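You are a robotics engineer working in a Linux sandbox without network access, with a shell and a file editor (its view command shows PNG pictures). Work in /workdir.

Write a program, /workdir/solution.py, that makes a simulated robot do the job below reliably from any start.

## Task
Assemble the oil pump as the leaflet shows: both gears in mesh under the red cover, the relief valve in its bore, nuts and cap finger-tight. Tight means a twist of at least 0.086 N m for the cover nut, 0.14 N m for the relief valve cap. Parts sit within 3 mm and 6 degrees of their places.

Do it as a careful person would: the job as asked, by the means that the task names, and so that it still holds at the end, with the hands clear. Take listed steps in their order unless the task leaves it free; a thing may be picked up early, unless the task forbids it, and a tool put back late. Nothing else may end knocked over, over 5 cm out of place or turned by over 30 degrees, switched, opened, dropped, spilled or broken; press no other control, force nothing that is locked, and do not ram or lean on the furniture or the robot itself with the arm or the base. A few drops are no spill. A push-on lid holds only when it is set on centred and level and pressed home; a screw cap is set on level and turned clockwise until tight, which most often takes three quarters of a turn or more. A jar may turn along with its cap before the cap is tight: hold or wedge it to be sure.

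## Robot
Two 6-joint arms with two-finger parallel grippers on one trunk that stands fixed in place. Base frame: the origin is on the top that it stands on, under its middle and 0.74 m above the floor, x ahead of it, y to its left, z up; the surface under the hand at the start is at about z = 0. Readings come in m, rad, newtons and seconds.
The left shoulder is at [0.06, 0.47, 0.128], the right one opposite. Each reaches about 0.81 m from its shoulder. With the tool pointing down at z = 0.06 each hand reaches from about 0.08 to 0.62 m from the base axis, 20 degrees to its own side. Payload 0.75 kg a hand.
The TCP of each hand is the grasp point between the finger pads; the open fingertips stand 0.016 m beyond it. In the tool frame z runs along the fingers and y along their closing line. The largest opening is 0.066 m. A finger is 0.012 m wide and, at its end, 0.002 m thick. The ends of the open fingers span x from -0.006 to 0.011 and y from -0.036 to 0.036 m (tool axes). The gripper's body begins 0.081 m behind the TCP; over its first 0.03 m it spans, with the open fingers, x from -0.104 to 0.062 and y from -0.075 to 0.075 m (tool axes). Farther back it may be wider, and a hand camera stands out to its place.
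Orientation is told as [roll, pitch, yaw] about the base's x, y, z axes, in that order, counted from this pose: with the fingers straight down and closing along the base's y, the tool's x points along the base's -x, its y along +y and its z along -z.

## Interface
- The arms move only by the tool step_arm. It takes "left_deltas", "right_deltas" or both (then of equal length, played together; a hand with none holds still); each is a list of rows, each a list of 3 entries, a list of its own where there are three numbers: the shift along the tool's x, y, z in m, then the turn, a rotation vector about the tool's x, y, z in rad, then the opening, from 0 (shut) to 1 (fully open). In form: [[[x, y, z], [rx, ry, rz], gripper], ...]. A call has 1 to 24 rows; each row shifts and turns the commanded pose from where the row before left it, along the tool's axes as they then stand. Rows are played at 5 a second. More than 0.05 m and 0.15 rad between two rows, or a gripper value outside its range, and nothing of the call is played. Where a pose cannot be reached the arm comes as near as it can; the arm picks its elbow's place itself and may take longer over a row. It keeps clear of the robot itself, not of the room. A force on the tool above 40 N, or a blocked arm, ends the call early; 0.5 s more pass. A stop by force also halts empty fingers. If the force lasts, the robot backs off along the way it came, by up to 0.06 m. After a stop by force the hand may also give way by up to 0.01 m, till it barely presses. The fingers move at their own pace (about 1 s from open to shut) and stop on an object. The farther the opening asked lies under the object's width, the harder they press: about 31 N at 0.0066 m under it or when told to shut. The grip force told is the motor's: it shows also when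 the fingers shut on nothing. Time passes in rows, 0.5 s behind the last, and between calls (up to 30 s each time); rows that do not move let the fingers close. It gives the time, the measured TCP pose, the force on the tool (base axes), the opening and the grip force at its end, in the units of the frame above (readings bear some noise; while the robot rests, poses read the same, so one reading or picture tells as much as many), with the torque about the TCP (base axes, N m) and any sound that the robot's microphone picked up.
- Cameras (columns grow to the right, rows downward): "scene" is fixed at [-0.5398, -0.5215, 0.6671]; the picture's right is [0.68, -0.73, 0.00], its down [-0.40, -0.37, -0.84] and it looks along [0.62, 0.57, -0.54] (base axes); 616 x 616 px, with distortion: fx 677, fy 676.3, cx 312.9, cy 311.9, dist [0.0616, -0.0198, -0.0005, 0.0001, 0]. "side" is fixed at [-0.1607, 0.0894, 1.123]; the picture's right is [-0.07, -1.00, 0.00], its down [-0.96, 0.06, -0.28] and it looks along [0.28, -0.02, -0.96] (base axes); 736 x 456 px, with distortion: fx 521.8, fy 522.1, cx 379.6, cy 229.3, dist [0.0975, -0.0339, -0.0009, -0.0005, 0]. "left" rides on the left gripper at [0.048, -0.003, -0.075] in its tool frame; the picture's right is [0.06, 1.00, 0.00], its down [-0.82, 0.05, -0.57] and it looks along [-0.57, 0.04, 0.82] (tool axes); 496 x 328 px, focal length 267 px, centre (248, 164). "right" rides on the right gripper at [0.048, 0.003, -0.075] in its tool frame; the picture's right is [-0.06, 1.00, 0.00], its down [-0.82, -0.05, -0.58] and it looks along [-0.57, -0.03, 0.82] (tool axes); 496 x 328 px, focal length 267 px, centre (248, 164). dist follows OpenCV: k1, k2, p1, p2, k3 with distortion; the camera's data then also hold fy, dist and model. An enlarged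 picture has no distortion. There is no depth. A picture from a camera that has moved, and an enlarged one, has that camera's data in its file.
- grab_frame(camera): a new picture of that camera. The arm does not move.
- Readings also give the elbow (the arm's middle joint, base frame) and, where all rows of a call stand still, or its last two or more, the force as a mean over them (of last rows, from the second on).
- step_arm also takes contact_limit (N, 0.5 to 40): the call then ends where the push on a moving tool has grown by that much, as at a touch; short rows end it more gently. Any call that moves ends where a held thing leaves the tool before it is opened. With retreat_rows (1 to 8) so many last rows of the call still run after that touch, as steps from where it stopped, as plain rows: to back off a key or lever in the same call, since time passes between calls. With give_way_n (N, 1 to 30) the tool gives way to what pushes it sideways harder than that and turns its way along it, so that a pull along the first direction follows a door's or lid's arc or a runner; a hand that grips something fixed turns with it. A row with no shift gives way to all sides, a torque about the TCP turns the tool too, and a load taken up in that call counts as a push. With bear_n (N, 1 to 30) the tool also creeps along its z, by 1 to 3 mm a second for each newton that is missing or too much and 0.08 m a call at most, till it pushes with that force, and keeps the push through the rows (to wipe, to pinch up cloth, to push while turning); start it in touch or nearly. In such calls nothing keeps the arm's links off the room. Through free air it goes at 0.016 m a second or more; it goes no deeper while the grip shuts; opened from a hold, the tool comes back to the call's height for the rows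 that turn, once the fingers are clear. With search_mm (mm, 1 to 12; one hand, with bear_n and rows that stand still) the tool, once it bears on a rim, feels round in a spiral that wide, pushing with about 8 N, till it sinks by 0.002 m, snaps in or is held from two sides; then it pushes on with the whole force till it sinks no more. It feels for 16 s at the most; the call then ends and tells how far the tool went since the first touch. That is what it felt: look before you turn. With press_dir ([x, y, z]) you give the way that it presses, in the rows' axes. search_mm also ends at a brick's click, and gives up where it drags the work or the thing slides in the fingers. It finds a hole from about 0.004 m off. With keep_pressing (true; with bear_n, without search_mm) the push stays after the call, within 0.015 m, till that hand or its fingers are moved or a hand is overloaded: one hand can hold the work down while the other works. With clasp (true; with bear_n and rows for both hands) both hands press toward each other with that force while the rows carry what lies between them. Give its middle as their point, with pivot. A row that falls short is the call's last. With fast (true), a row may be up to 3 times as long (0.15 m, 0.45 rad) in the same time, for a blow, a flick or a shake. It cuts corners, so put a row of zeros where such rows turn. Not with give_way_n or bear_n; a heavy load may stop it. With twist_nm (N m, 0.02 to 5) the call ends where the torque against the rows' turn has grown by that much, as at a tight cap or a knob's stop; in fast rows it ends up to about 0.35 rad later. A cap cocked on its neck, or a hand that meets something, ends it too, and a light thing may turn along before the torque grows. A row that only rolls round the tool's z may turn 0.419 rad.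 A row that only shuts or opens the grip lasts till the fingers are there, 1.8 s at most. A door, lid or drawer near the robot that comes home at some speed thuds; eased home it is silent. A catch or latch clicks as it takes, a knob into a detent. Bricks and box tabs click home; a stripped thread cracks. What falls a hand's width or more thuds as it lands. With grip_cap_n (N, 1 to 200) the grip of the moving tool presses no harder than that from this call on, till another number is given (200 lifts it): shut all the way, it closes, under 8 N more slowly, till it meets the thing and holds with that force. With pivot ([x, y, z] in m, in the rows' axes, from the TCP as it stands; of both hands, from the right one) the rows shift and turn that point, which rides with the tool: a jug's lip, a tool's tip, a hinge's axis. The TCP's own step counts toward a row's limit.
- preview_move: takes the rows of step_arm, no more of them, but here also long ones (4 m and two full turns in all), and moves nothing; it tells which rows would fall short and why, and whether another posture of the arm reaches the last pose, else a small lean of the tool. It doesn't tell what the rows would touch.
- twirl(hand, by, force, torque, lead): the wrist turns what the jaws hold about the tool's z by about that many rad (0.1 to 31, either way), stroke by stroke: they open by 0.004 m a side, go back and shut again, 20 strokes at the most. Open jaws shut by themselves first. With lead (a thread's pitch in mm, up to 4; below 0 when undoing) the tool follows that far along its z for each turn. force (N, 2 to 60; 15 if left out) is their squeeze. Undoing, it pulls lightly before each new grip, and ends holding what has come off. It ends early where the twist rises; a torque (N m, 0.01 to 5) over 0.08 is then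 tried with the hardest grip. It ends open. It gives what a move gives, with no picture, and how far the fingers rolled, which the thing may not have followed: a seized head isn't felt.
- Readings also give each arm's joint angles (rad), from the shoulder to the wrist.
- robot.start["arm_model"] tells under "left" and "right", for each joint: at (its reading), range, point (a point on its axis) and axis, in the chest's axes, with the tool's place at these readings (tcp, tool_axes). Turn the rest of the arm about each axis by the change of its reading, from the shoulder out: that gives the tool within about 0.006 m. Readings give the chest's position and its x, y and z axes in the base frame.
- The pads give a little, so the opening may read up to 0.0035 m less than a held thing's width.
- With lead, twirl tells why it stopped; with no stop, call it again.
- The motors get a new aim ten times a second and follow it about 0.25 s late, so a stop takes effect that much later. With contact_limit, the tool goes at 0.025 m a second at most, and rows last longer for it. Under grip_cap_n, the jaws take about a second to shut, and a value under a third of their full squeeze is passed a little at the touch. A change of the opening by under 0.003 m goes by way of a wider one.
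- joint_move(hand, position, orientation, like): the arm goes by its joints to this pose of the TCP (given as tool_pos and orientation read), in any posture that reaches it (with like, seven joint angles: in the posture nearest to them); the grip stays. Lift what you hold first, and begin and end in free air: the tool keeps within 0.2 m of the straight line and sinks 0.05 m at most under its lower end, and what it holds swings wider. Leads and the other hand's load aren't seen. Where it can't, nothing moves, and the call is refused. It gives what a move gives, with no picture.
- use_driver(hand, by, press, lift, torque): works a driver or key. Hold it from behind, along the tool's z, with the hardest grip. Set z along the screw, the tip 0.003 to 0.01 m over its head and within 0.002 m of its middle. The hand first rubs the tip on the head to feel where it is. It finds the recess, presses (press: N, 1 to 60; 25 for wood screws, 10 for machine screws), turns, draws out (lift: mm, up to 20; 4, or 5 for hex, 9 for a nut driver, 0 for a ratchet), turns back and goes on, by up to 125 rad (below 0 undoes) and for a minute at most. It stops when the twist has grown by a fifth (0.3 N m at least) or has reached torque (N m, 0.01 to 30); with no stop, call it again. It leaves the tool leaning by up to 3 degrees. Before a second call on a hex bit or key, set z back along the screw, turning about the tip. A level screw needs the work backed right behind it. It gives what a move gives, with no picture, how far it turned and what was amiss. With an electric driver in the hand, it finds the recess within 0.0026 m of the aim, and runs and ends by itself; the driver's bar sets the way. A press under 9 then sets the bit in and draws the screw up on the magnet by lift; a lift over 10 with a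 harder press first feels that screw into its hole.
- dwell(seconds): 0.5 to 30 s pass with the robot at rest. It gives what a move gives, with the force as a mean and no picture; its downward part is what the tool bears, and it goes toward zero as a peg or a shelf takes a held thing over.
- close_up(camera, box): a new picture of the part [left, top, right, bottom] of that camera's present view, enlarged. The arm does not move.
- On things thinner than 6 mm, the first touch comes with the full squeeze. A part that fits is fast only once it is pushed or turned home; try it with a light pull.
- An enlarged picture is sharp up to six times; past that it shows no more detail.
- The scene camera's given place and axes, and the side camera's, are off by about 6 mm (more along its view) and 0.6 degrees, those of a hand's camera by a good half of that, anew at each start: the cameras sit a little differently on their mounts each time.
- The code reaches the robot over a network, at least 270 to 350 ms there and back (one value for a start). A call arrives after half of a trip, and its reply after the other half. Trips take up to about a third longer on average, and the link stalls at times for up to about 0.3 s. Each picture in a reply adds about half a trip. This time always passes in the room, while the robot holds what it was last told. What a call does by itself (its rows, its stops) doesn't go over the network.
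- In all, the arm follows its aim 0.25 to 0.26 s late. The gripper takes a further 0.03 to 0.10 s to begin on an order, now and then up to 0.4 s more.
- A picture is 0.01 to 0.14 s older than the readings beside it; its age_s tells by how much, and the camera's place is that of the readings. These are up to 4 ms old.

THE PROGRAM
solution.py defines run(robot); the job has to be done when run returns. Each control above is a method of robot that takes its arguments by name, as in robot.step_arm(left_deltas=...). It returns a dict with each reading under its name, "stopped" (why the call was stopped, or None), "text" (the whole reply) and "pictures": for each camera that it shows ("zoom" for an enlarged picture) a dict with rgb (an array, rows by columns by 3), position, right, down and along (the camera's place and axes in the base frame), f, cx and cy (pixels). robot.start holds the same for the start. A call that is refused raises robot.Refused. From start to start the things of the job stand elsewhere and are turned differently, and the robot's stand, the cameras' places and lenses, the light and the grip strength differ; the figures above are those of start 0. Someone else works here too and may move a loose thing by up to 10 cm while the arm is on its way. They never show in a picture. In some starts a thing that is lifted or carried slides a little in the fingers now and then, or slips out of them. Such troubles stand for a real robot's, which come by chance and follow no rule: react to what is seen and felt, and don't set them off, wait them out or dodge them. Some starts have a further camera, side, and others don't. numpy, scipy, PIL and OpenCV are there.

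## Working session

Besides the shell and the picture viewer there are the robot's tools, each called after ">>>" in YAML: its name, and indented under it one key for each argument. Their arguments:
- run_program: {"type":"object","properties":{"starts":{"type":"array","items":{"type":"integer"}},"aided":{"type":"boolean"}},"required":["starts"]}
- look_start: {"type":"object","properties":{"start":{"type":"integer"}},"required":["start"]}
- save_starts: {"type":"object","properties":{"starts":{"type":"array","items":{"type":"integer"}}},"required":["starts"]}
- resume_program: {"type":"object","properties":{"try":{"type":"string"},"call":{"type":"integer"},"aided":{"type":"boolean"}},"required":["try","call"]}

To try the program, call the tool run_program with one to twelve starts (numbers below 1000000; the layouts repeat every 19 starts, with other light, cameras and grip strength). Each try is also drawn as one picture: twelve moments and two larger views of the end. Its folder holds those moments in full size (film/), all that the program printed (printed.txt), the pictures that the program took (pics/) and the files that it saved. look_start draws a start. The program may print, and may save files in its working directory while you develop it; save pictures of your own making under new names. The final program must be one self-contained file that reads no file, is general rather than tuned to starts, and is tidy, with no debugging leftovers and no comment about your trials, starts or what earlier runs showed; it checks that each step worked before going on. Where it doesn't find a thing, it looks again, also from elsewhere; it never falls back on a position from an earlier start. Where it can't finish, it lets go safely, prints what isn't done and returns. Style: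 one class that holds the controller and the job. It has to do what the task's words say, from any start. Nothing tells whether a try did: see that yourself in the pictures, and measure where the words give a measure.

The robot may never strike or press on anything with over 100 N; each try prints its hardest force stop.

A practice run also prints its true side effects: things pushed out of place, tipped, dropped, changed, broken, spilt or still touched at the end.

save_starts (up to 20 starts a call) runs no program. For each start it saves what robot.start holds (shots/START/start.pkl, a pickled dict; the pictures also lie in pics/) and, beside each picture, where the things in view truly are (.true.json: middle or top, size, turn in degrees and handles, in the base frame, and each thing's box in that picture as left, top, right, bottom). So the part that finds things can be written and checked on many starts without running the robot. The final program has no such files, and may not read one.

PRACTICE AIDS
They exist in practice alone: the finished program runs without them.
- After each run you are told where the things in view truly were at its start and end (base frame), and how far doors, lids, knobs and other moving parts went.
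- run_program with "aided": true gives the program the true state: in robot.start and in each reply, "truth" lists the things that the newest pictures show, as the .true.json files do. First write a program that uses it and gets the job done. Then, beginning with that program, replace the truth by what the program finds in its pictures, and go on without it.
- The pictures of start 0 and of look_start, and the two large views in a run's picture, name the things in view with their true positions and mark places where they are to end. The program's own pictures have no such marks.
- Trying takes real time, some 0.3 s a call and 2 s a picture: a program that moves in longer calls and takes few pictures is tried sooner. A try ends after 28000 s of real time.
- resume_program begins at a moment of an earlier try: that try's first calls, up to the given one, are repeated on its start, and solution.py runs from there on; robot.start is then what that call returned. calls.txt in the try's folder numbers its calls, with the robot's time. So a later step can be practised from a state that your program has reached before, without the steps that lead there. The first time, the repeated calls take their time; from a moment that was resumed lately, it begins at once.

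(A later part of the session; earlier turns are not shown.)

```bash
cd /workdir && cat src/a_geom.py src/b_shapes.py
```

```text
"""Assemble the oil pump: gears, cover, nuts, relief plunger, spring and cap.

Lengths are in millimetres and angles in radians; a pose is a 4x4 matrix. The
readings of the arms are too coarse for these fits, so every grasp and every
insertion is steered by matching edge models of the parts to camera pictures.
"""
import copy
import itertools

import cv2
import numpy as np
from scipy.spatial import ConvexHull, cKDTree
from scipy.spatial.transform import Rotation

DEG = np.pi / 180
EX, EY, EZ = np.eye(3)


# ------------------------------------------------------------------ geometry

def rot(vector):
    """Rotation matrix of a rotation vector."""
    return cv2.Rodrigues(np.asarray(vector, float))[0]


def rotvec(matrix):
    return Rotation.from_matrix(matrix[:3, :3]).as_rotvec()


def pose(position=(0, 0, 0), rotation=None):
    T = np.eye(4)
    T[:3, 3] = position
    if rotation is not None:
        T[:3, :3] = rotation
    return T


def upright(x, y, z=0.0, yaw=0.0):
    return pose((x, y, z), rot(EZ * yaw))


def inv(T):
    return pose(-T[:3, :3].T @ T[:3, 3], T[:3, :3].T)


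def apply(T, points):
    return np.asarray(points, float) @ T[:3, :3].T + T[:3, 3]


def unit(v):
    return v / np.maximum(np.linalg.norm(v, axis=-1, keepdims=True), 1e-9)


def nudged(T, step):
    """T shifted by step[:3] and turned about its own origin by step[3:]."""
    return pose(T[:3, 3] + step[:3], rot(step[3:]) @ T[:3, :3])


def between(A, B):
    """The step that nudges pose A into pose B."""
    return np.r_[B[:3, 3] - A[:3, 3], rotvec(B[:3, :3] @ A[:3, :3].T)]


def raised(T, height):
    return pose(EZ * height) @ T


def backed(T, distance):
    """A tool pose drawn back along the fingers."""
    return T @ pose(-EZ * distance)


def yaw_of(T):
    return np.arctan2(T[1, 0], T[0, 0])


def tilt_of(T):
    return np.arccos(np.clip(T[2, 2], -1, 1))


def wrap(angle, period=2 * np.pi):
    return (angle + period / 2) % period - period / 2


def apart(A, B):
    """Horizontal distance between the origins of two poses."""
    return np.linalg.norm(A[:2, 3] - B[:2, 3])


class Solid:
    """A convex body, given by its corners."""

    def __init__(self, corners):
        self.planes = np.unique(ConvexHull(corners).equations.round(5), axis=0)

    def outside(self, points):
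        """How far points lie outside each of its faces."""
        return points @ self.planes[:, :3].T + self.planes[:, 3]

    def hides(self, points, eye):
        start, end = self.outside(points), self.outside(eye)
        cut = start / (start - end + 1e-9)
        enter = np.where(start > end, cut, 0).max(1, initial=0)
        return enter < np.where(start < end, cut, 1).min(1, initial=1)


def corners_of(*boxes):
    return np.array([corner for box in boxes for corner in itertools.product(*box)], float)


# -------------------------------------------------------------------- shapes

def ring(radius, x=0.0, y=0.0, corners=48):
    a = np.arange(corners) * 2 * np.pi / corners
    return np.c_[x + radius * np.cos(a), y + radius * np.sin(a)]


def hexagon(across_flats):
    return ring(across_flats / np.sqrt(3), corners=6)


def hull(*outlines):
    points = np.vstack(outlines)
    return points[ConvexHull(points).vertices]


class Shape:
    """A part as its edges, for matching, and as a height map, for what it hides.

    An edge sample is a point, a tangent and a radius. With a radius it stands for
    the outline of a round rod about that point, which depends on the viewpoint.
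    """
    CELL = 0.25

    def __init__(self, colour, reach, period, spacing):
        self.colour = colour
        self.reach = reach        # radius of a cylinder about z that holds the part
        self.period = period      # turn about z after which it looks the same; 0 if round
        self.spacing = spacing
        self.edges = np.zeros((0, 7))
        cells = int(2 * (reach + 1) / self.CELL)
        self.low = np.full((cells, cells), np.inf, np.float32)
        self.high = np.full((cells, cells), -np.inf, np.float32)
        self.height = 0.0
        self.riders = ()          # the shapes fitted to it, with their poses

    def line(self, start, end, radius=0.0):
        self.path(np.array([start, end], float), radius)

    def path(self, corners, radius=0.0, keep=None):
        steps = np.diff(corners, axis=0)
        run = np.r_[0, np.cumsum(np.linalg.norm(steps, axis=1))]
        count = max(2, round(run[-1] / self.spacing))
        at = (np.arange(count) + 0.5) * run[-1] / count
        leg = np.searchsorted(run, at) - 1
        tangents = unit(steps[leg])
        points = corners[leg] + tangents * (at - run[leg])[:, None]
        rows = np.c_[points, tangents, np.full(count, radius)]
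        self.edges = np.vstack([self.edges, rows if keep is None else rows[keep(points)]])

    def loop(self, outline, z, radius=0.0, keep=None):
        closed = np.vstack([outline, outline[:1]])
        self.path(np.c_[closed, np.full(len(closed), z)], radius, keep)

    def uprights(self, corners, z0, z1):
        for x, y in corners:
            self.line((x, y, z0), (x, y, z1))

    def rod(self, radius, z0, z1, x=0.0, y=0.0):
        for side in (radius, -radius):
            self.line((x, y, z0), (x, y, z1), side)

    def cells(self, outline):
        mask = np.zeros(self.low.shape, np.uint8)
        corners = (outline[:, ::-1] + self.reach + 1) / self.CELL - 0.5
        return cv2.fillPoly(mask, [np.round(corners * 16).astype(np.int32)], 1, shift=4)

    def fill(self, outline, z0, z1):
        """Add material, a little undersize so that it does not hide its own edges."""
        mask = cv2.erode(self.cells(outline), np.ones((3, 3), np.uint8)) > 0
        self.low[mask] = np.minimum(self.low[mask], z0 + 0.2)
        self.high[mask] = np.maximum(self.high[mask], z1 - 0.2)
        self.height = max(self.height, z1)

    def bore(self, outline, floor):
        mask = cv2.dilate(self.cells(outline), np.ones((3, 3), np.uint8)) > 0
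        self.high[mask] = np.minimum(self.high[mask], floor - 0.2)

    def contains(self, points):
        index = ((points[..., :2] + self.reach + 1) / self.CELL).astype(np.int32)
        np.clip(index, 0, len(self.low) - 1, out=index)
        cell = index[..., 0] * len(self.low) + index[..., 1]
        return (points[..., 2] > self.low.take(cell)) & (points[..., 2] < self.high.take(cell))

    def hides(self, points, eye):
        """Which points, given in the part's frame, it hides from the eye."""
        ray = unit(eye - points) + 1e-9
        box = np.array([[-self.reach, -self.reach, 0], [self.reach, self.reach, self.height]])
        cuts = (box[:, None] - points) / ray
        near = np.maximum(cuts.min(0).max(1), 0.5)
        far = np.minimum(cuts.max(0).min(1), np.linalg.norm(eye - points, axis=1))
        hidden = far > near
        share = np.linspace(0, 1, 56) ** 1.6
        along = near[hidden, None] + (far - near)[hidden, None] * share
        probes = points[hidden, None] + ray[hidden, None] * along[..., None]
        hidden[hidden] = self.contains(probes).any(1)
        for rider, T in self.riders:
            hidden |= rider.hides(apply(inv(T), points), apply(inv(T), eye))
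        return hidden


POCKET_X, STUD_X, TOWER_Y = 17.5, 49.0, 50.0
DECK_Z, POCKET_Z, STUD_Z, SHOULDER_Z, TOWER_Z = 48.0, 26.0, 77.0, 47.3, 58.0
TEETH_Z0, TEETH_Z1, COVER_Z = 14.1, 35.6, 14.0
HOUSING = hull(*[ring(r, s * x) for r, x in ((28.25, POCKET_X), (9, STUD_X)) for s in (1, -1)])


def body_shape():
    s = Shape('grey', 70, 2 * np.pi, 1.6)
    feet = [(x, y) for x in (54.2, -54.2) for y in (22.2, -22.2)]
    flange = [hull(ring(17 - less, 0, TOWER_Y), *[ring(10 - less, *f) for f in feet])
              for less in (1, 2.5)]
    s.fill(flange[0], 0, 7)
    s.loop(flange[1], 4.5, 2.7)
    s.fill(HOUSING, 0, DECK_Z)
    s.loop(HOUSING, DECK_Z)
    s.fill(np.array([[-13, -40], [13, -40], [11, TOWER_Y], [-11, TOWER_Y]]), 0, 36)
    for foot in feet:
        s.bore(ring(4.2, *foot), 0)
        s.loop(ring(4.4, *foot), 7.4)
    for side in (1, -1):
        def own_half(points):
            return points[:, 0] * side > 0
        x = side * POCKET_X
        for radius, z, floor in ((22.3, DECK_Z, DECK_Z - 1.5), (21.5, DECK_Z - 1.5, POCKET_Z),
                                 (7.9, POCKET_Z, POCKET_Z - 2), (7.0, POCKET_Z - 2.3, 8)):
            s.bore(ring(radius, x), floor)
            s.loop(ring(radius, x), z, keep=own_half)
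        s.rod(9.8, 12, DECK_Z - 3, side * STUD_X)
    s.rod(15.1, 12, SHOULDER_Z - 3, 0, TOWER_Y)
    s.spacing = 0.7
    for x in (STUD_X, -STUD_X):
        s.fill(ring(3.9, x), 0, STUD_Z - 1)
        s.fill(ring(3.2, x), 0, STUD_Z)
        s.rod(3.9, DECK_Z, STUD_Z - 2, x)
        s.loop(ring(3.9, x), DECK_Z)
        s.loop(ring(3.2, x), STUD_Z)
    s.rod(11, SHOULDER_Z + 1, TOWER_Z - 2, 0, TOWER_Y)
    for radius, z in ((14.6, SHOULDER_Z), (11, TOWER_Z - 2), (9.8, TOWER_Z)):
        s.fill(ring(radius, 0, TOWER_Y), 0, z)
        s.loop(ring(radius, 0, TOWER_Y), z)
    s.bore(ring(7.3, 0, TOWER_Y), 30)
    s.loop(ring(7.3, 0, TOWER_Y), TOWER_Z)
    return s


def gear_shape(drive):
    s = Shape('grey', 21, np.pi if drive else np.pi / 5, 1.0)
    tooth = np.array([[13.1, -1.8], [16.5, -2.3], [18.5, -1.8], [20.6, -0.6]])
    tooth = np.vstack([tooth, tooth[::-1] * (1, -1)])
    teeth = np.stack([tooth @ rot(EZ * k * np.pi / 5)[:2, :2].T for k in range(10)])
    s.fill(teeth.reshape(-1, 2), TEETH_Z0, TEETH_Z1)
    for z in (TEETH_Z0, TEETH_Z1):
        s.loop(teeth.reshape(-1, 2), z)
    for x, y in ring(20, corners=10):
        s.rod(0.5, TEETH_Z0, TEETH_Z1, x, y)
    s.spacing = 0.5
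    s.fill(ring(6.5), 1, 49)
    s.rod(6.5, 1, TEETH_Z0)
    s.rod(6.5, TEETH_Z1, 49)
    for z in (1, TEETH_Z1, 49):
        s.loop(ring(6.5), z)
    if drive:
        s.fill(hexagon(11), 0, 70)
        s.loop(hexagon(10.9), 69.5)
        s.uprights(hexagon(11), 51, 69)
    else:
        s.fill(ring(5.5), 0, 50)
        s.loop(ring(5.5), 50)
    return s


def cover_shape():
    s = Shape('red', 59, 2 * np.pi, 1.4)
    s.fill(HOUSING, 0, COVER_Z)
    s.loop(HOUSING, 0)
    s.loop(HOUSING, COVER_Z)
    s.spacing = 0.8
    for radius, x in ((4.7, STUD_X), (4.7, -STUD_X), (7, -POCKET_X)):
        s.bore(ring(radius, x), 0)
        s.loop(ring(radius, x), COVER_Z)
    for x in (STUD_X, -STUD_X):
        s.rod(9, 0, COVER_Z, x)
    s.rod(11, COVER_Z, 24, POCKET_X)
    for radius, z in ((11, COVER_Z), (11, 24), (9, 26)):
        s.fill(ring(radius, POCKET_X), 0, z)
        s.loop(ring(radius, POCKET_X), z)
    return s


def nut_shape():
    s = Shape('brass', 10, np.pi / 3, 0.5)
    s.fill(ring(9.5), 0, 2)
    s.fill(hexagon(14), 0, 11)
    s.bore(ring(4.5), 0)
    s.loop(ring(9.4), 0.4)
    s.loop(ring(9.5), 1.7)
    s.loop(hexagon(13.9), 2.1)
    s.loop(hexagon(13.9), 10.85)
    s.loop(ring(4.5), 11)
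    s.uprights(hexagon(14), 2, 11)
    return s


def plunger_shape():
    s = Shape('grey', 7.5, 0, 0.5)
    for radius, z in ((6.8, 1.2), (6.8, 13.6), (3.2, 14), (3.2, 34.7), (2.25, 36)):
        s.fill(ring(radius), 1, z)
        s.loop(ring(radius), z)
    s.rod(6.8, 1, 13.3)
    s.rod(3.2, 14, 35)
    return s


def spring_shape():
    s = Shape('blue', 6.5, 0, 0.4)
    s.fill(ring(5.6), 0.8, 27.2)
    s.bore(ring(4.8), 0)
    s.height = 28
    for side in (0.8, -0.8):
        s.loop(ring(5.2), 27.2, side)
    s.loop(ring(5.2), 0.8, 0.8)
    s.rod(5.9, 1, 27)
    return s


def cap_shape():
    s = Shape('grey', 16, np.pi / 3, 0.7)
    s.fill(hexagon(27), 0, 22)
    s.loop(hexagon(27), 0)
    s.loop(ring(11.3), 0)
    s.loop(hexagon(27), 22)
    s.uprights(hexagon(27), 0, 22)
    s.rod(11.7, 22, 31)
    for radius, z in ((11.7, 31), (8.5, 34)):
        s.fill(ring(radius), 0, z)
        s.loop(ring(radius), z)
    return s


def rack_shape(length, width, height, hole_x):
    s = Shape('brass', length / 2 + 3, np.pi, 1.5)
    outline = ring(1, corners=8)[1::2] * (length, width) / np.sqrt(2)
    s.fill(outline, 0, height)
    s.uprights(outline, 0, height)
    s.loop(outline, 0)
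    for loop in (outline, ring(7.3, hole_x), ring(7.3, -hole_x)):
        s.loop(loop, height)
    return s


SHAPES = {'body': body_shape(), 'drive': gear_shape(True), 'idler': gear_shape(False),
          'cover': cover_shape(), 'nut': nut_shape(), 'plunger': plunger_shape(),
          'spring': spring_shape(), 'cap': cap_shape(),
          'gear rack': rack_shape(125, 46, 26, 34.5), 'valve rack': rack_shape(85, 29, 15, 25)}
# The tilts, in degrees, at which each kind can rest on the bench.
RESTS = {'drive': (0, 44, 90, 112), 'idler': (0, 44, 90), 'plunger': (0, 90), 'spring': (0, 90),
         'nut': (0, 105, 180), 'cap': (0, 90, 180)}


class Part:
    """A thing on the bench and what is known of it."""

    def __init__(self, kind):
        self.kind, self.shape = kind, copy.copy(SHAPES[kind])
        points = self.shape.edges[:, :3]
        self.cloud = points[np.unique((points / 3).round(), axis=0, return_index=True)[1]]
        self.box = np.c_[points.min(0), points.max(0)]
        self.solid = Solid(corners_of(self.box))
        self.T = None         # its pose, while that is known
        self.landmark = None  # its index in the calibration, while it stands on the bench
        self.seat = None      # its pose in the body's frame, once it is in

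    def middle(self, T):
        return apply(T, self.box.mean(1))

    def resting(self, tilt, yaw):
        """Its pose at rest on the bench, with its middle over the origin."""
        T = upright(0, 0, 0, yaw) @ pose(rotation=rot(EX * tilt * DEG))
        return pose(-np.r_[self.middle(T)[:2], apply(T, self.cloud)[:, 2].min() * bool(tilt)]) @ T
```

```bash
cd /workdir && cat src/c_view.py src/d_arm.py
```

```text
# -------------------------------------------------------------------- vision

def camera_pose(picture):
    axes = np.c_[picture['right'], picture['down'], picture['along']]
    return pose(np.array(picture['position']) * 1000, rot(rotvec(axes)))


class View:
    """An undistorted picture, its camera's pose T, and what may hide things in it."""
    BINS = 12

    def __init__(self, picture, T, blockers=()):
        self.rgb = np.ascontiguousarray(picture['rgb'])
        self.f = picture['f']
        self.centre = np.array([picture['cx'], picture['cy']]) - 0.5
        self.size = np.array(self.rgb.shape[1::-1])
        self.T = T
        self.blockers = list(blockers)
        self.cache = {}

    def moved(self, T):
        """The same view, told in another frame."""
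        other = copy.copy(self)
        other.T, other.blockers = T @ self.T, [(blocker, T @ at) for blocker, at in self.blockers]
        return other

    def project(self, points):
        local = apply(inv(self.T), points)
        return local[..., :2] / np.maximum(local[..., 2:], 1) * self.f + self.centre

    def rays(self, pixels):
        flat = (np.asarray(pixels, float) - self.centre) / self.f
        return unit(np.concatenate([flat, np.ones_like(flat[..., :1])], -1)) @ self.T[:3, :3].T

    def on_plane(self, pixels, z):
        rays = self.rays(pixels)
        return self.T[:3, 3] + rays * (z - self.T[2, 3]) / np.minimum(rays[..., 2:], -1e-3)

    def scale(self, point):
        """Pixels per millimetre at a point."""
        return self.f / max((point - self.T[:3, 3]) @ self.T[:3, 2], 1)

    def gradients(self, shrink=1.0):
        """Colour gradients along the columns and the rows, relative to the brightness nearby."""
        if shrink not in self.cache:
            image = self.rgb.astype(np.float32)
            if shrink > 1:
                image = cv2.resize(image, None, fx=1 / shrink, fy=1 / shrink,
                                   interpolation=cv2.INTER_AREA)
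            image = cv2.GaussianBlur(image, (0, 0), 0.9 if shrink == 1 else 0.7)
            grey = image.mean(2)
            gain = 12.5 / (cv2.GaussianBlur(grey, (0, 0), 8)[..., None] + 30)
            image += image - grey[..., None]
            self.cache[shrink] = [cv2.Sobel(image, -1, *d) * gain for d in ((1, 0), (0, 1))]
        return self.cache[shrink]

    def edge_maps(self, shrink):
        """For each direction of an edge's normal, how well such an edge fits near each pixel."""
        if ('maps', shrink) not in self.cache:
            gx, gy = self.gradients(shrink)
            xx, yy, xy = (gx * gx).mean(2), (gy * gy).mean(2), (gx * gy).mean(2)
            power, twice = np.hypot(xx - yy, 2 * xy), np.arctan2(2 * xy, xx - yy)
            maps = []
            for k in range(self.BINS):
                fit = power / (power + 3) * np.maximum(np.cos(twice - 2 * np.pi * k / self.BINS), 0) ** 3
                fit = cv2.GaussianBlur(fit.astype(np.float32), (0, 0), 0.8)
                maps.append(fit - 0.5 * cv2.blur(fit, (13, 13)))
            self.cache['maps', shrink] = maps
        return self.cache['maps', shrink]

    def open_to(self, points):
        """Which points lie in the picture and behind none of the blockers."""
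        pixels = self.project(points)
        seen = ((pixels > 2) & (pixels < self.size - 3)).all(1)
        for blocker, T in self.blockers:
            back = inv(T)
            seen[seen] = ~blocker.hides(apply(back, points[seen]), apply(back, self.T[:3, 3]))
        return seen

    def outline(self, shape, T):
        """The visible edge samples of a shape at T: indices, points, pixels, normals."""
        eye = apply(inv(T), self.T[:3, 3])
        points, tangents, radii = shape.edges[:, :3], shape.edges[:, 3:6], shape.edges[:, 6:]
        across = np.cross(tangents, unit(eye - points))
        points = points + radii * unit(across)
        seen = self.open_to(apply(T, points)) & (np.linalg.norm(across, axis=1) > 0.25)
        seen[seen] = ~shape.hides(points[seen], eye)
        placed = apply(T, points[seen])
        pixels = self.project(placed)
        along = unit(self.project(apply(T, points[seen] + 0.05 * tangents[seen])) - pixels)
        return np.flatnonzero(seen), placed, pixels, along[:, ::-1] * (1, -1)

    def edges_near(self, pixels, normals, span, keep=4):
        """Offsets along the normals, and strengths, of the best edges within span pixels."""
        shrink = float(max(1, int(span / 12)))
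        steps = np.arange(-np.ceil(span / shrink) - 1, np.ceil(span / shrink) + 2)
        grid = ((pixels[:, None] + 0.5) / shrink - 0.5 + normals[:, None] * steps[:, None])
        gx, gy = (cv2.remap(g, grid.astype(np.float32), None, cv2.INTER_LINEAR)
                  for g in self.gradients(shrink))
        nx, ny = normals[:, 0, None, None], normals[:, 1, None, None]
        level = np.sqrt(((gx * nx + gy * ny) ** 2).mean(2))
        skew = np.sqrt(((gx * ny - gy * nx) ** 2).mean(2))[:, 1:-1]
        before, here, after = level[:, :-2], level[:, 1:-1], level[:, 2:]
        strength = np.where((here > before) & (here >= after), np.maximum(here - 1.2 * skew - 0.3, 0), 0)
        offset = steps[1:-1] + 0.5 * (after - before) / np.maximum(2 * here - before - after, 1e-6)
        best = np.argsort(-strength, axis=1)[:, :keep]
        strength = np.take_along_axis(strength, best, 1)
        offset = np.where(strength > 0, np.take_along_axis(offset, best, 1), 0)
        return offset * shrink, strength / (strength + 2)

    def slopes(self, points, normals, origin):
        """Pixels that edge samples move along their normals per step of their pose."""
        local = apply(inv(self.T), points)
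        by_point = np.c_[normals, -(normals * local[:, :2]).sum(1) / local[:, 2]]
        by_point = (by_point * self.f / local[:, 2:]) @ self.T[:3, :3].T
        return np.c_[by_point, np.cross(points - origin, by_point)]

    def slide(self, shape, T, span, grain):
        """Slide the outline by up to span mm over the picture: best score and pixel shift."""
        scale = self.scale(apply(T, EZ * shape.height / 2))
        shrink = max(1.0, round(scale * grain * 2) / 2)
        _, _, pixels, normals = self.outline(shape, T)
        if len(pixels) < 20:
            return 0.0, np.zeros(2)
        some = slice(None, None, 1 + len(pixels) // 300)
        n = int(span * scale / shrink) + 1
        key = 'padded', shrink, n
        if key not in self.cache:
            self.cache[key] = [np.pad(m, n + 1) for m in self.edge_maps(shrink)]
        bins = np.round(np.arctan2(normals[some, 1], normals[some, 0]) / np.pi * self.BINS).astype(int)
        total = np.zeros((2 * n + 1, 2 * n + 1), np.float32)
        for (u, v), k in zip(((pixels[some] + 0.5) / shrink).astype(int) + 1, bins):
            total += self.cache[key][k % self.BINS][v:v + 2 * n + 1, u:u + 2 * n + 1]
        _, best, _, at = cv2.minMaxLoc(total)
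        return best / len(bins), (np.array(at) - n) * shrink


class Match:
    """A fitted pose, the share of its visible edges that were found, and their number."""

    def __init__(self, T, share=0.0, count=0, information=None):
        self.T, self.share, self.count, self.information = T, share, count, information


def refine(shape, T, views, slack, spans=(2.5, 1.2, 0.6, 0.4), anchor=None):
    """Draw a pose onto the pictures' edges; slack is its leeway about the anchor pose."""
    anchor = T if anchor is None else anchor
    stiffness = np.diag(1 / np.square(slack))
    for span in spans:
        found = []
        for view in views:
            _, points, pixels, normals = view.outline(shape, T)
            if len(points) >= 10:
                reach = max(span * view.scale(points.mean(0)), 2.5)
                offsets, strengths = view.edges_near(pixels, normals, reach)
                found.append((view.slopes(points, normals, T[:3, 3]) / reach, offsets / reach, strengths))
        if not found:
            return Match(T)
        slopes, offsets, strengths = (np.vstack(column) for column in zip(*found))
        pull, step = between(T, anchor), np.zeros(6)
        for width in (0.7, 0.5, 0.4, 0.3, 0.25, 0.25, 0.25):
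            misfit = offsets - (slopes @ step)[:, None]
            weights = strengths * np.exp(-0.5 * (misfit / width) ** 2)
            weights /= (weights.sum(1, keepdims=True) + 0.15) * 8 * width ** 2
            information = slopes.T @ (slopes * weights.sum(1, keepdims=True))
            step = np.linalg.solve(information + stiffness,
                                   slopes.T @ (weights * offsets).sum(1) + stiffness @ pull)
        T = nudged(T, step)
    hits = ((np.abs(misfit) < 0.5) & (strengths > 0.15)).any(1)
    return Match(T, hits.mean(), len(hits), information)


def locate(view, shape, T, span, turn, depth=0.0):
    """Find a shape within span mm, turn rad about its own z and depth mm in height of T."""
    turn, step = min(turn, shape.period / 2), min(2.4 / shape.reach, 0.17)
    middle, eye = apply(T, EZ * shape.height / 2), view.T[:3, 3]
    tries = []
    for k in range(-round(turn / step), round(turn / step) + 1):
        for level in range(-round(depth / 8), round(depth / 8) + 1):
            guess = raised(T @ upright(0, 0, 0, k * step), 8 * level)
            tries.append((*view.slide(shape, guess, span, 0.9 if shape.reach > 30 else 0.5), guess))
    matches = []
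    for _, shift, guess in sorted(tries, key=lambda t: -t[0])[:2]:
        swing = rot(np.cross(unit(middle - eye), view.rays(view.project(middle) + shift)))
        guess = pose(eye - swing @ eye, swing) @ guess
        spans = (3, 2, 1.2, 0.6, 0.4, 0.3)[shape.reach < 30:]
        matches.append(refine(shape, guess, [view], [10, 10, 10, 0.1, 0.1, 0.1], spans))
    return max(matches, key=lambda match: match.share)


# ------------------------------------------------------- models of the robot

FULL_GAP, TIP_Z = 66.0, 15.4
DOWN = np.diag([-1.0, 1.0, -1.0])
FINGER = [Solid(corners_of(((-2.2, 9.2), (-0.2, 2.2), (16,)), ((-16.5, 18), (3, 17), (-24,)),
                           ((-35, 26), (7, 36), (-81,)))),
          Solid(corners_of(((0, 29.5), (7, 42), (-81, -51))))]
PALM = [Solid(corners_of(box)) for box in (
    ((-35, 38), (-75, 75), (-135, -81)), ((-104, -30), (-26, 26), (-150, -81)),
    ((35, 62), (-22, 22), (-115, -68)), ((-40, 40), (-40, 40), (-230, -135)))]

# The hand as balls (x, y, z, radius), as the robot sees it when it keeps clear of itself.
HAND_BALLS = np.array([(x, side * y, z, radius) for side in (1, -1) for x, y, z, radius in (
    (2, 33.5, 0, 8), (1, 40, -42, 21), (0, 48, -86, 26), (-93, 7, -123, 17), (60, 6, -100, 1))])


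def finger_poses(gap):
    return [pose(EY * side * gap / 2, np.diag([1, side, 1])) for side in (1, -1)]


def fingers_shape(gap):
    """The edges of both fingers that the hand's camera sees, in the tool's frame."""
    s = Shape('grey', 1, 2 * np.pi, 0.6)
    for T in finger_poses(gap):
        for edge in (((8.6, 0, TIP_Z), (-1.44, 0, TIP_Z)), ((-1.44, 0, TIP_Z), (-15.3, 3.6, -24)),
                     ((8.6, 1.2, TIP_Z), (17.3, 16, -24)), ((1.7, 2.0, -1.6), (10.3, 5.8, -43.9))):
            s.line(*apply(T, edge))
    return s


def turn_between(axis, a, b):
    """The angle about an axis that takes direction a nearest to direction b."""
    return np.arctan2(np.linalg.det([axis, a, b]), a @ b - (a @ axis) * (b @ axis))


class Camera:
    """A fixed camera; errors is the estimated step from its given pose to its true one."""

    def __init__(self, name, start):
        self.name = name
        self.picture = start['pictures'][name]
        self.mount = camera_pose(self.picture)
        self.doubt = np.array([7, 7, 7, 0.01, 0.01, 0.01])
        self.errors = np.zeros(6)
        self.q = None

    def eye(self, q):
        return nudged(self.mount, self.errors)

    def slopes(self, q, point):
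        """The step of a pose seen at this point per unit of each error."""
        lever = np.cross(np.eye(3), point - self.eye(q)[:3, 3]).T
        return np.block([[np.eye(3), lever], [np.zeros((3, 3)), np.eye(3)]])


class Arm(Camera):
    """An arm with its camera: errors of the mount, of the joints' zeros, and their sag."""
    JOINTS = [0, 1, 3, 4, 5, 6]
    # A joint rests off its command by its droop and friction, which grow with its torque.
    DROOP = np.array([0, 3.6, 1.0, 0, 0, 0]) * 1e-3
    FRICTION = np.array([2.4, 0, 0, 1.2, 4.5, 3]) * 1e-3
    LOAD_FRICTION = np.array([0, 2.7, 1.7, 0, 0, 0]) * 1e-3
    LEAST_STEP = np.array([0.35, 1.4, 0.5, 0.7, 0.7, 2.0]) * 1e-3

    def __init__(self, name, start):
        super().__init__(name, start)
        model, chest = start['arm_model'][name], np.array(start['chest position']) * 1000
        self.zero, self.limits, points, axes = (np.array(model[key], float)[self.JOINTS]
                                                for key in ('at', 'range', 'point', 'axis'))
        self.points, self.axes = points * 1000 + chest.round(), unit(axes)
        self.base = self.points[1] * (1, 1, 0)
        self.home = pose(np.array(model['tcp']) * 1000 + chest.round(),
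                         rot(rotvec(np.array(model['tool_axes']).T)))
        self.doubt = np.r_[[3] * 3, [0.007] * 3, 0.015, 0.02, 0.02, 0.05, 0.04, 0.04,
                           1e-6, 0.002, 0.003, 0.012, 0.008, 1e-6]
        self.errors = np.zeros(18)
        self.read(start)
        self.mount = inv(self.chain(self.q)[0]) @ self.mount
        self.command = self.q.copy()
        self.opening = FULL_GAP
        self.way = np.ones(6)                  # the way that each joint last moved
        self.trim = {1: np.zeros(6), -1: np.zeros(6)}  # learnt part of the lead, for each way
        self.held = None
        self.hold = None                       # pose of the held part in the tool's frame
        self.width = 0.0                       # width of the held part between the pads
        self.hold_share = 1.0                  # how well that pose matched the last picture
        self.adrift = True                     # whether the command is not known exactly
        self.parked = False

    def read(self, reply):
        """Take in a reply; its joint angles and tool pose together give finer angles."""
        q = np.array(reply[self.name + '_joint angles'])[self.JOINTS]
        turned = Rotation.from_euler('xyz', reply[self.name + '_orientation']).as_matrix()
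        told = pose(np.array(reply[self.name + '_tool_pos']) * 1000, turned @ DOWN)
        T, points, axes = self.chain(q)
        weights = 1 / np.array([0.12] * 3 + [7e-4] * 3)
        slopes = np.c_[np.cross(axes, T[:3, 3] - points), axes] * weights
        self.q = q + np.linalg.solve(slopes @ slopes.T + np.eye(6) / 6e-4 ** 2,
                                     slopes @ (between(T, told) * weights))
        self.gap = reply[self.name + '_finger_gap'] * 1000
        self.torque = np.array(reply[self.name + '_torque'])

    def chain(self, q):
        """The tool's pose and the joints' points and axes for these angles."""
        R, shift = np.eye(3), np.zeros(3)
        points, axes = np.empty((2, 6, 3))
        for j, angle in enumerate(q - self.zero):
            points[j], axes[j] = R @ self.points[j] + shift, R @ self.axes[j]
            R = R @ rot(self.axes[j] * angle)
            shift = points[j] - R @ self.points[j]
        return pose(shift, R) @ self.home, points, axes

    def gravity(self, q):
        """The torque of the links' weight on each joint, in N m."""
        T, p, axes = self.chain(q)
        moments = np.array([0 * p[0], 0.2 * p[1] + 0.6 * p[2], 0.4 * p[3], 0.3 * p[4],
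                            0.47 * p[5] + 0.23 * T[:3, 3], 0 * p[5]])
        carried = np.array([2.2, 2.2, 1.4, 1.0, 0.7, 0])
        levers = np.cumsum(moments[::-1], 0)[::-1] - carried[:, None] * p
        return 9.81e-3 * (levers[:, 0] * axes[:, 1] - levers[:, 1] * axes[:, 0])

    def slant(self, q):
        """How far the true joint angles lie from the read ones."""
        return self.errors[6:12] + self.errors[12:] * self.gravity(q)

    def tool(self, q=None):
        q = self.q if q is None else q
        return self.chain(q + self.slant(q))[0]

    def lens(self):
        return nudged(self.mount, self.errors[:6])

    def eye(self, q):
        return self.tool(q) @ self.lens()

    def slopes(self, q, point):
        T, points, axes = self.chain(q + self.slant(q))
        R = T[:3, :3]
        lever = np.cross(R.T, point - apply(T, self.lens()[:3, 3])).T
        joints = np.c_[np.cross(axes, point - points), axes].T
        return np.c_[np.block([[R, lever], [0 * R, R]]), joints, joints * self.gravity(q)]

    def solve(self, T):
        """The joint readings at which the tool truly stands at T, or None."""
        p, a, turns = self.points, self.axes, np.zeros(6)
        wrist = apply(T @ inv(self.home), p[4]) - p[1]
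        upper, fore = p[2] - p[1], p[4] - p[2]
        bend = (wrist @ wrist - upper @ upper - fore @ fore) / 2 / np.sqrt((upper @ upper) * (fore @ fore))
        if abs(bend) > 0.96:
            return None
        turns[0] = turn_between(a[0], p[4] - p[1], wrist)
        bent = turn_between(a[2], upper, fore)
        turns[2] = np.sign(bent) * np.arccos(bend) - bent
        R = rot(a[0] * turns[0])
        turns[1] = turn_between(a[1], upper + rot(a[2] * turns[2]) @ fore, R.T @ wrist)
        R = R @ rot(a[1] * turns[1]) @ rot(a[2] * turns[2])
        rest = R.T @ T[:3, :3] @ self.home[:3, :3].T
        turns[3] = turn_between(a[3], a[5], rest @ a[5])
        rest = rot(-a[3] * turns[3]) @ rest
        turns[4] = turn_between(a[4], a[5], rest @ a[5])
        turns[5] = turn_between(a[5], a[4], rot(-a[4] * turns[4]) @ rest @ a[4])
        q = self.zero + turns
        reached, points, axes = self.chain(q)
        slopes = np.c_[np.cross(axes, reached[:3, 3] - points), axes].T
        q += np.linalg.lstsq(slopes, between(reached, T), rcond=None)[0]
        q = wrap(q - self.slant(q - self.errors[6:12]))
        inside = (q > self.limits[:, 0] + 0.04) & (q < self.limits[:, 1] - 0.04)
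        return q if inside.all() and q[4] > 0.25 and abs(q[3]) < 1.7 else None

    def overhang(self, q):
        """How far the elbow leans out over the bench's end, where a wall may be."""
        turned = rot(self.axes[0] * (q[0] - self.zero[0])) @ rot(self.axes[1] * (q[1] - self.zero[1]))
        return max((turned @ (self.points[2] - self.points[1]))[1] * np.sign(self.base[1]) - 38, 0)

    def leeway(self, q):
        """How far the hand is from where the robot stops it short of the arm's foot or the trunk."""
        balls = apply(self.chain(q)[0], HAND_BALLS[:, :3])
        rooms = [np.linalg.norm(np.cross(balls - (21, 0, 60), (-0.373, 0, 0.928)), axis=1) - 25]
        for middle, radius, top, rim in ((self.base, 95, 75, 24), (0 * EZ, 30, 42, 28)):
            beyond = np.c_[np.linalg.norm((balls - middle)[:, :2], axis=1) - radius, balls[:, 2] - top]
            rooms.append(np.linalg.norm(np.maximum(beyond, 0), axis=1) - rim)
        return np.min(rooms - HAND_BALLS[:, 3])

    def lead(self, q):
        """How far the command has to lie beyond q for the joints to come to rest there."""
        torque = self.gravity(q)
        return (self.way * (self.FRICTION + self.LOAD_FRICTION * np.abs(torque)) - self.DROOP * torque
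                + np.where(self.way > 0, self.trim[1], self.trim[-1]))

    def balance(self, q):
        """The command that urges no joint away from q."""
        return q - self.DROOP * self.gravity(q) + (self.trim[1] + self.trim[-1]) / 2

    def solids(self, T, gap):
        """The gripper at tool pose T, as solids with their poses."""
        fingers = [(solid, T @ side) for solid in FINGER for side in finger_poses(gap)]
        return fingers + [(solid, T) for solid in PALM]


class Calibration:
    """Estimates the errors of all arms and cameras from what they have seen.

    A landmark is a part that stands upright on the table, at an unknown x, y and yaw.
    """

    def __init__(self, cameras):
        self.cameras = cameras
        self.landmarks = []
        self.sightings = []
        self.finger_sightings = []
        ends = np.cumsum([len(camera.errors) for camera in cameras])
        self.columns = {c: np.arange(end - len(c.errors), end) for c, end in zip(cameras, ends)}
        self.doubt = np.concatenate([camera.doubt for camera in cameras])
        self.spread = np.diag(self.doubt ** 2)

    def add_landmark(self, T):
        self.landmarks.append(np.r_[T[:2, 3], yaw_of(T)])
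        return len(self.landmarks) - 1

    def landmark(self, index):
        x, y, yaw = self.landmarks[index]
        return upright(x, y, 0, yaw)

    @staticmethod
    def weights(match, eye, size):
        """Whitening matrix for a match, allowing for flaws of the model and of the arm."""
        ray = np.r_[match.T[:3, 3] - eye[:3, 3], 0, 0, 0] * 0.12 / size
        spread = np.linalg.inv(match.information + np.diag([1e-4] * 3 + [0.1] * 3))
        spread = 2 * spread + np.outer(ray, ray) + np.diag([0.3 ** 2] * 3 + [(0.002 + 0.08 / size) ** 2] * 3)
        return np.linalg.inv(np.linalg.cholesky(spread))

    def add(self, camera, eye, match, size, index):
        """Take in a match; it opens a new landmark unless it agrees with that of this index."""
        weights = self.weights(match, eye, size)
        if index is not None:
            misfit = between(match.T, self.landmark(index))
            spread = self.expected(camera, index) + np.linalg.inv(weights.T @ weights)
            if misfit @ np.linalg.solve(spread, misfit) > 40:
                index = None
        if index is None:
            index = self.add_landmark(match.T)
        self.sightings.append((camera, camera.q, inv(eye) @ match.T, weights, index))
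        self.solve()
        return index

    def add_fingers(self, arm, match):
        self.finger_sightings.append((arm, inv(arm.lens()) @ match.T, self.weights(match, arm.lens(), 40)))
        self.solve()

    def slopes(self, camera, q, point, index):
        which = np.r_[self.columns[camera], len(self.doubt) + 3 * index + np.arange(3)]
        return which, np.c_[camera.slopes(q, point), -np.eye(6)[:, [0, 1, 5]]]

    def expected(self, camera, index):
        """The covariance of a landmark's pose as this camera would see it now."""
        which, slopes = self.slopes(camera, camera.q, self.landmark(index)[:3, 3], index)
        return slopes @ self.spread[np.ix_(which, which)] @ slopes.T

    def solve(self, rounds=2):
        loose = np.zeros(3 * len(self.landmarks))
        prior = np.r_[self.doubt ** -2, loose + 1e-4]
        for _ in range(rounds):
            terms = []
            for arm, seen, weights in self.finger_sightings:
                slopes = np.eye(6)
                slopes[:3, 3:] = np.cross(np.eye(3), -arm.lens()[:3, 3]).T
                terms.append((self.columns[arm][:6], slopes, between(arm.lens() @ seen, np.eye(4)), weights))
            for camera, q, seen, weights, index in self.sightings:
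                T = camera.eye(q) @ seen
                terms.append((*self.slopes(camera, q, T[:3, 3], index), between(T, self.landmark(index)), weights))
            normal = np.diag(prior)
            pull = -prior * np.concatenate([camera.errors for camera in self.cameras] + [loose])
            for which, slopes, misfit, weights in terms:
                slopes, misfit = weights @ slopes, weights @ misfit
                trust = 1 / np.sqrt(1 + misfit @ misfit / 12)
                normal[np.ix_(which, which)] += trust * slopes.T @ slopes
                pull[which] += trust * slopes.T @ misfit
            self.spread = np.linalg.inv(normal)
            step = self.spread @ pull
            for camera in self.cameras:
                camera.errors += step[self.columns[camera]]
            for landmark, change in zip(self.landmarks, step[len(self.doubt):].reshape(-1, 3)):
                landmark += change
```

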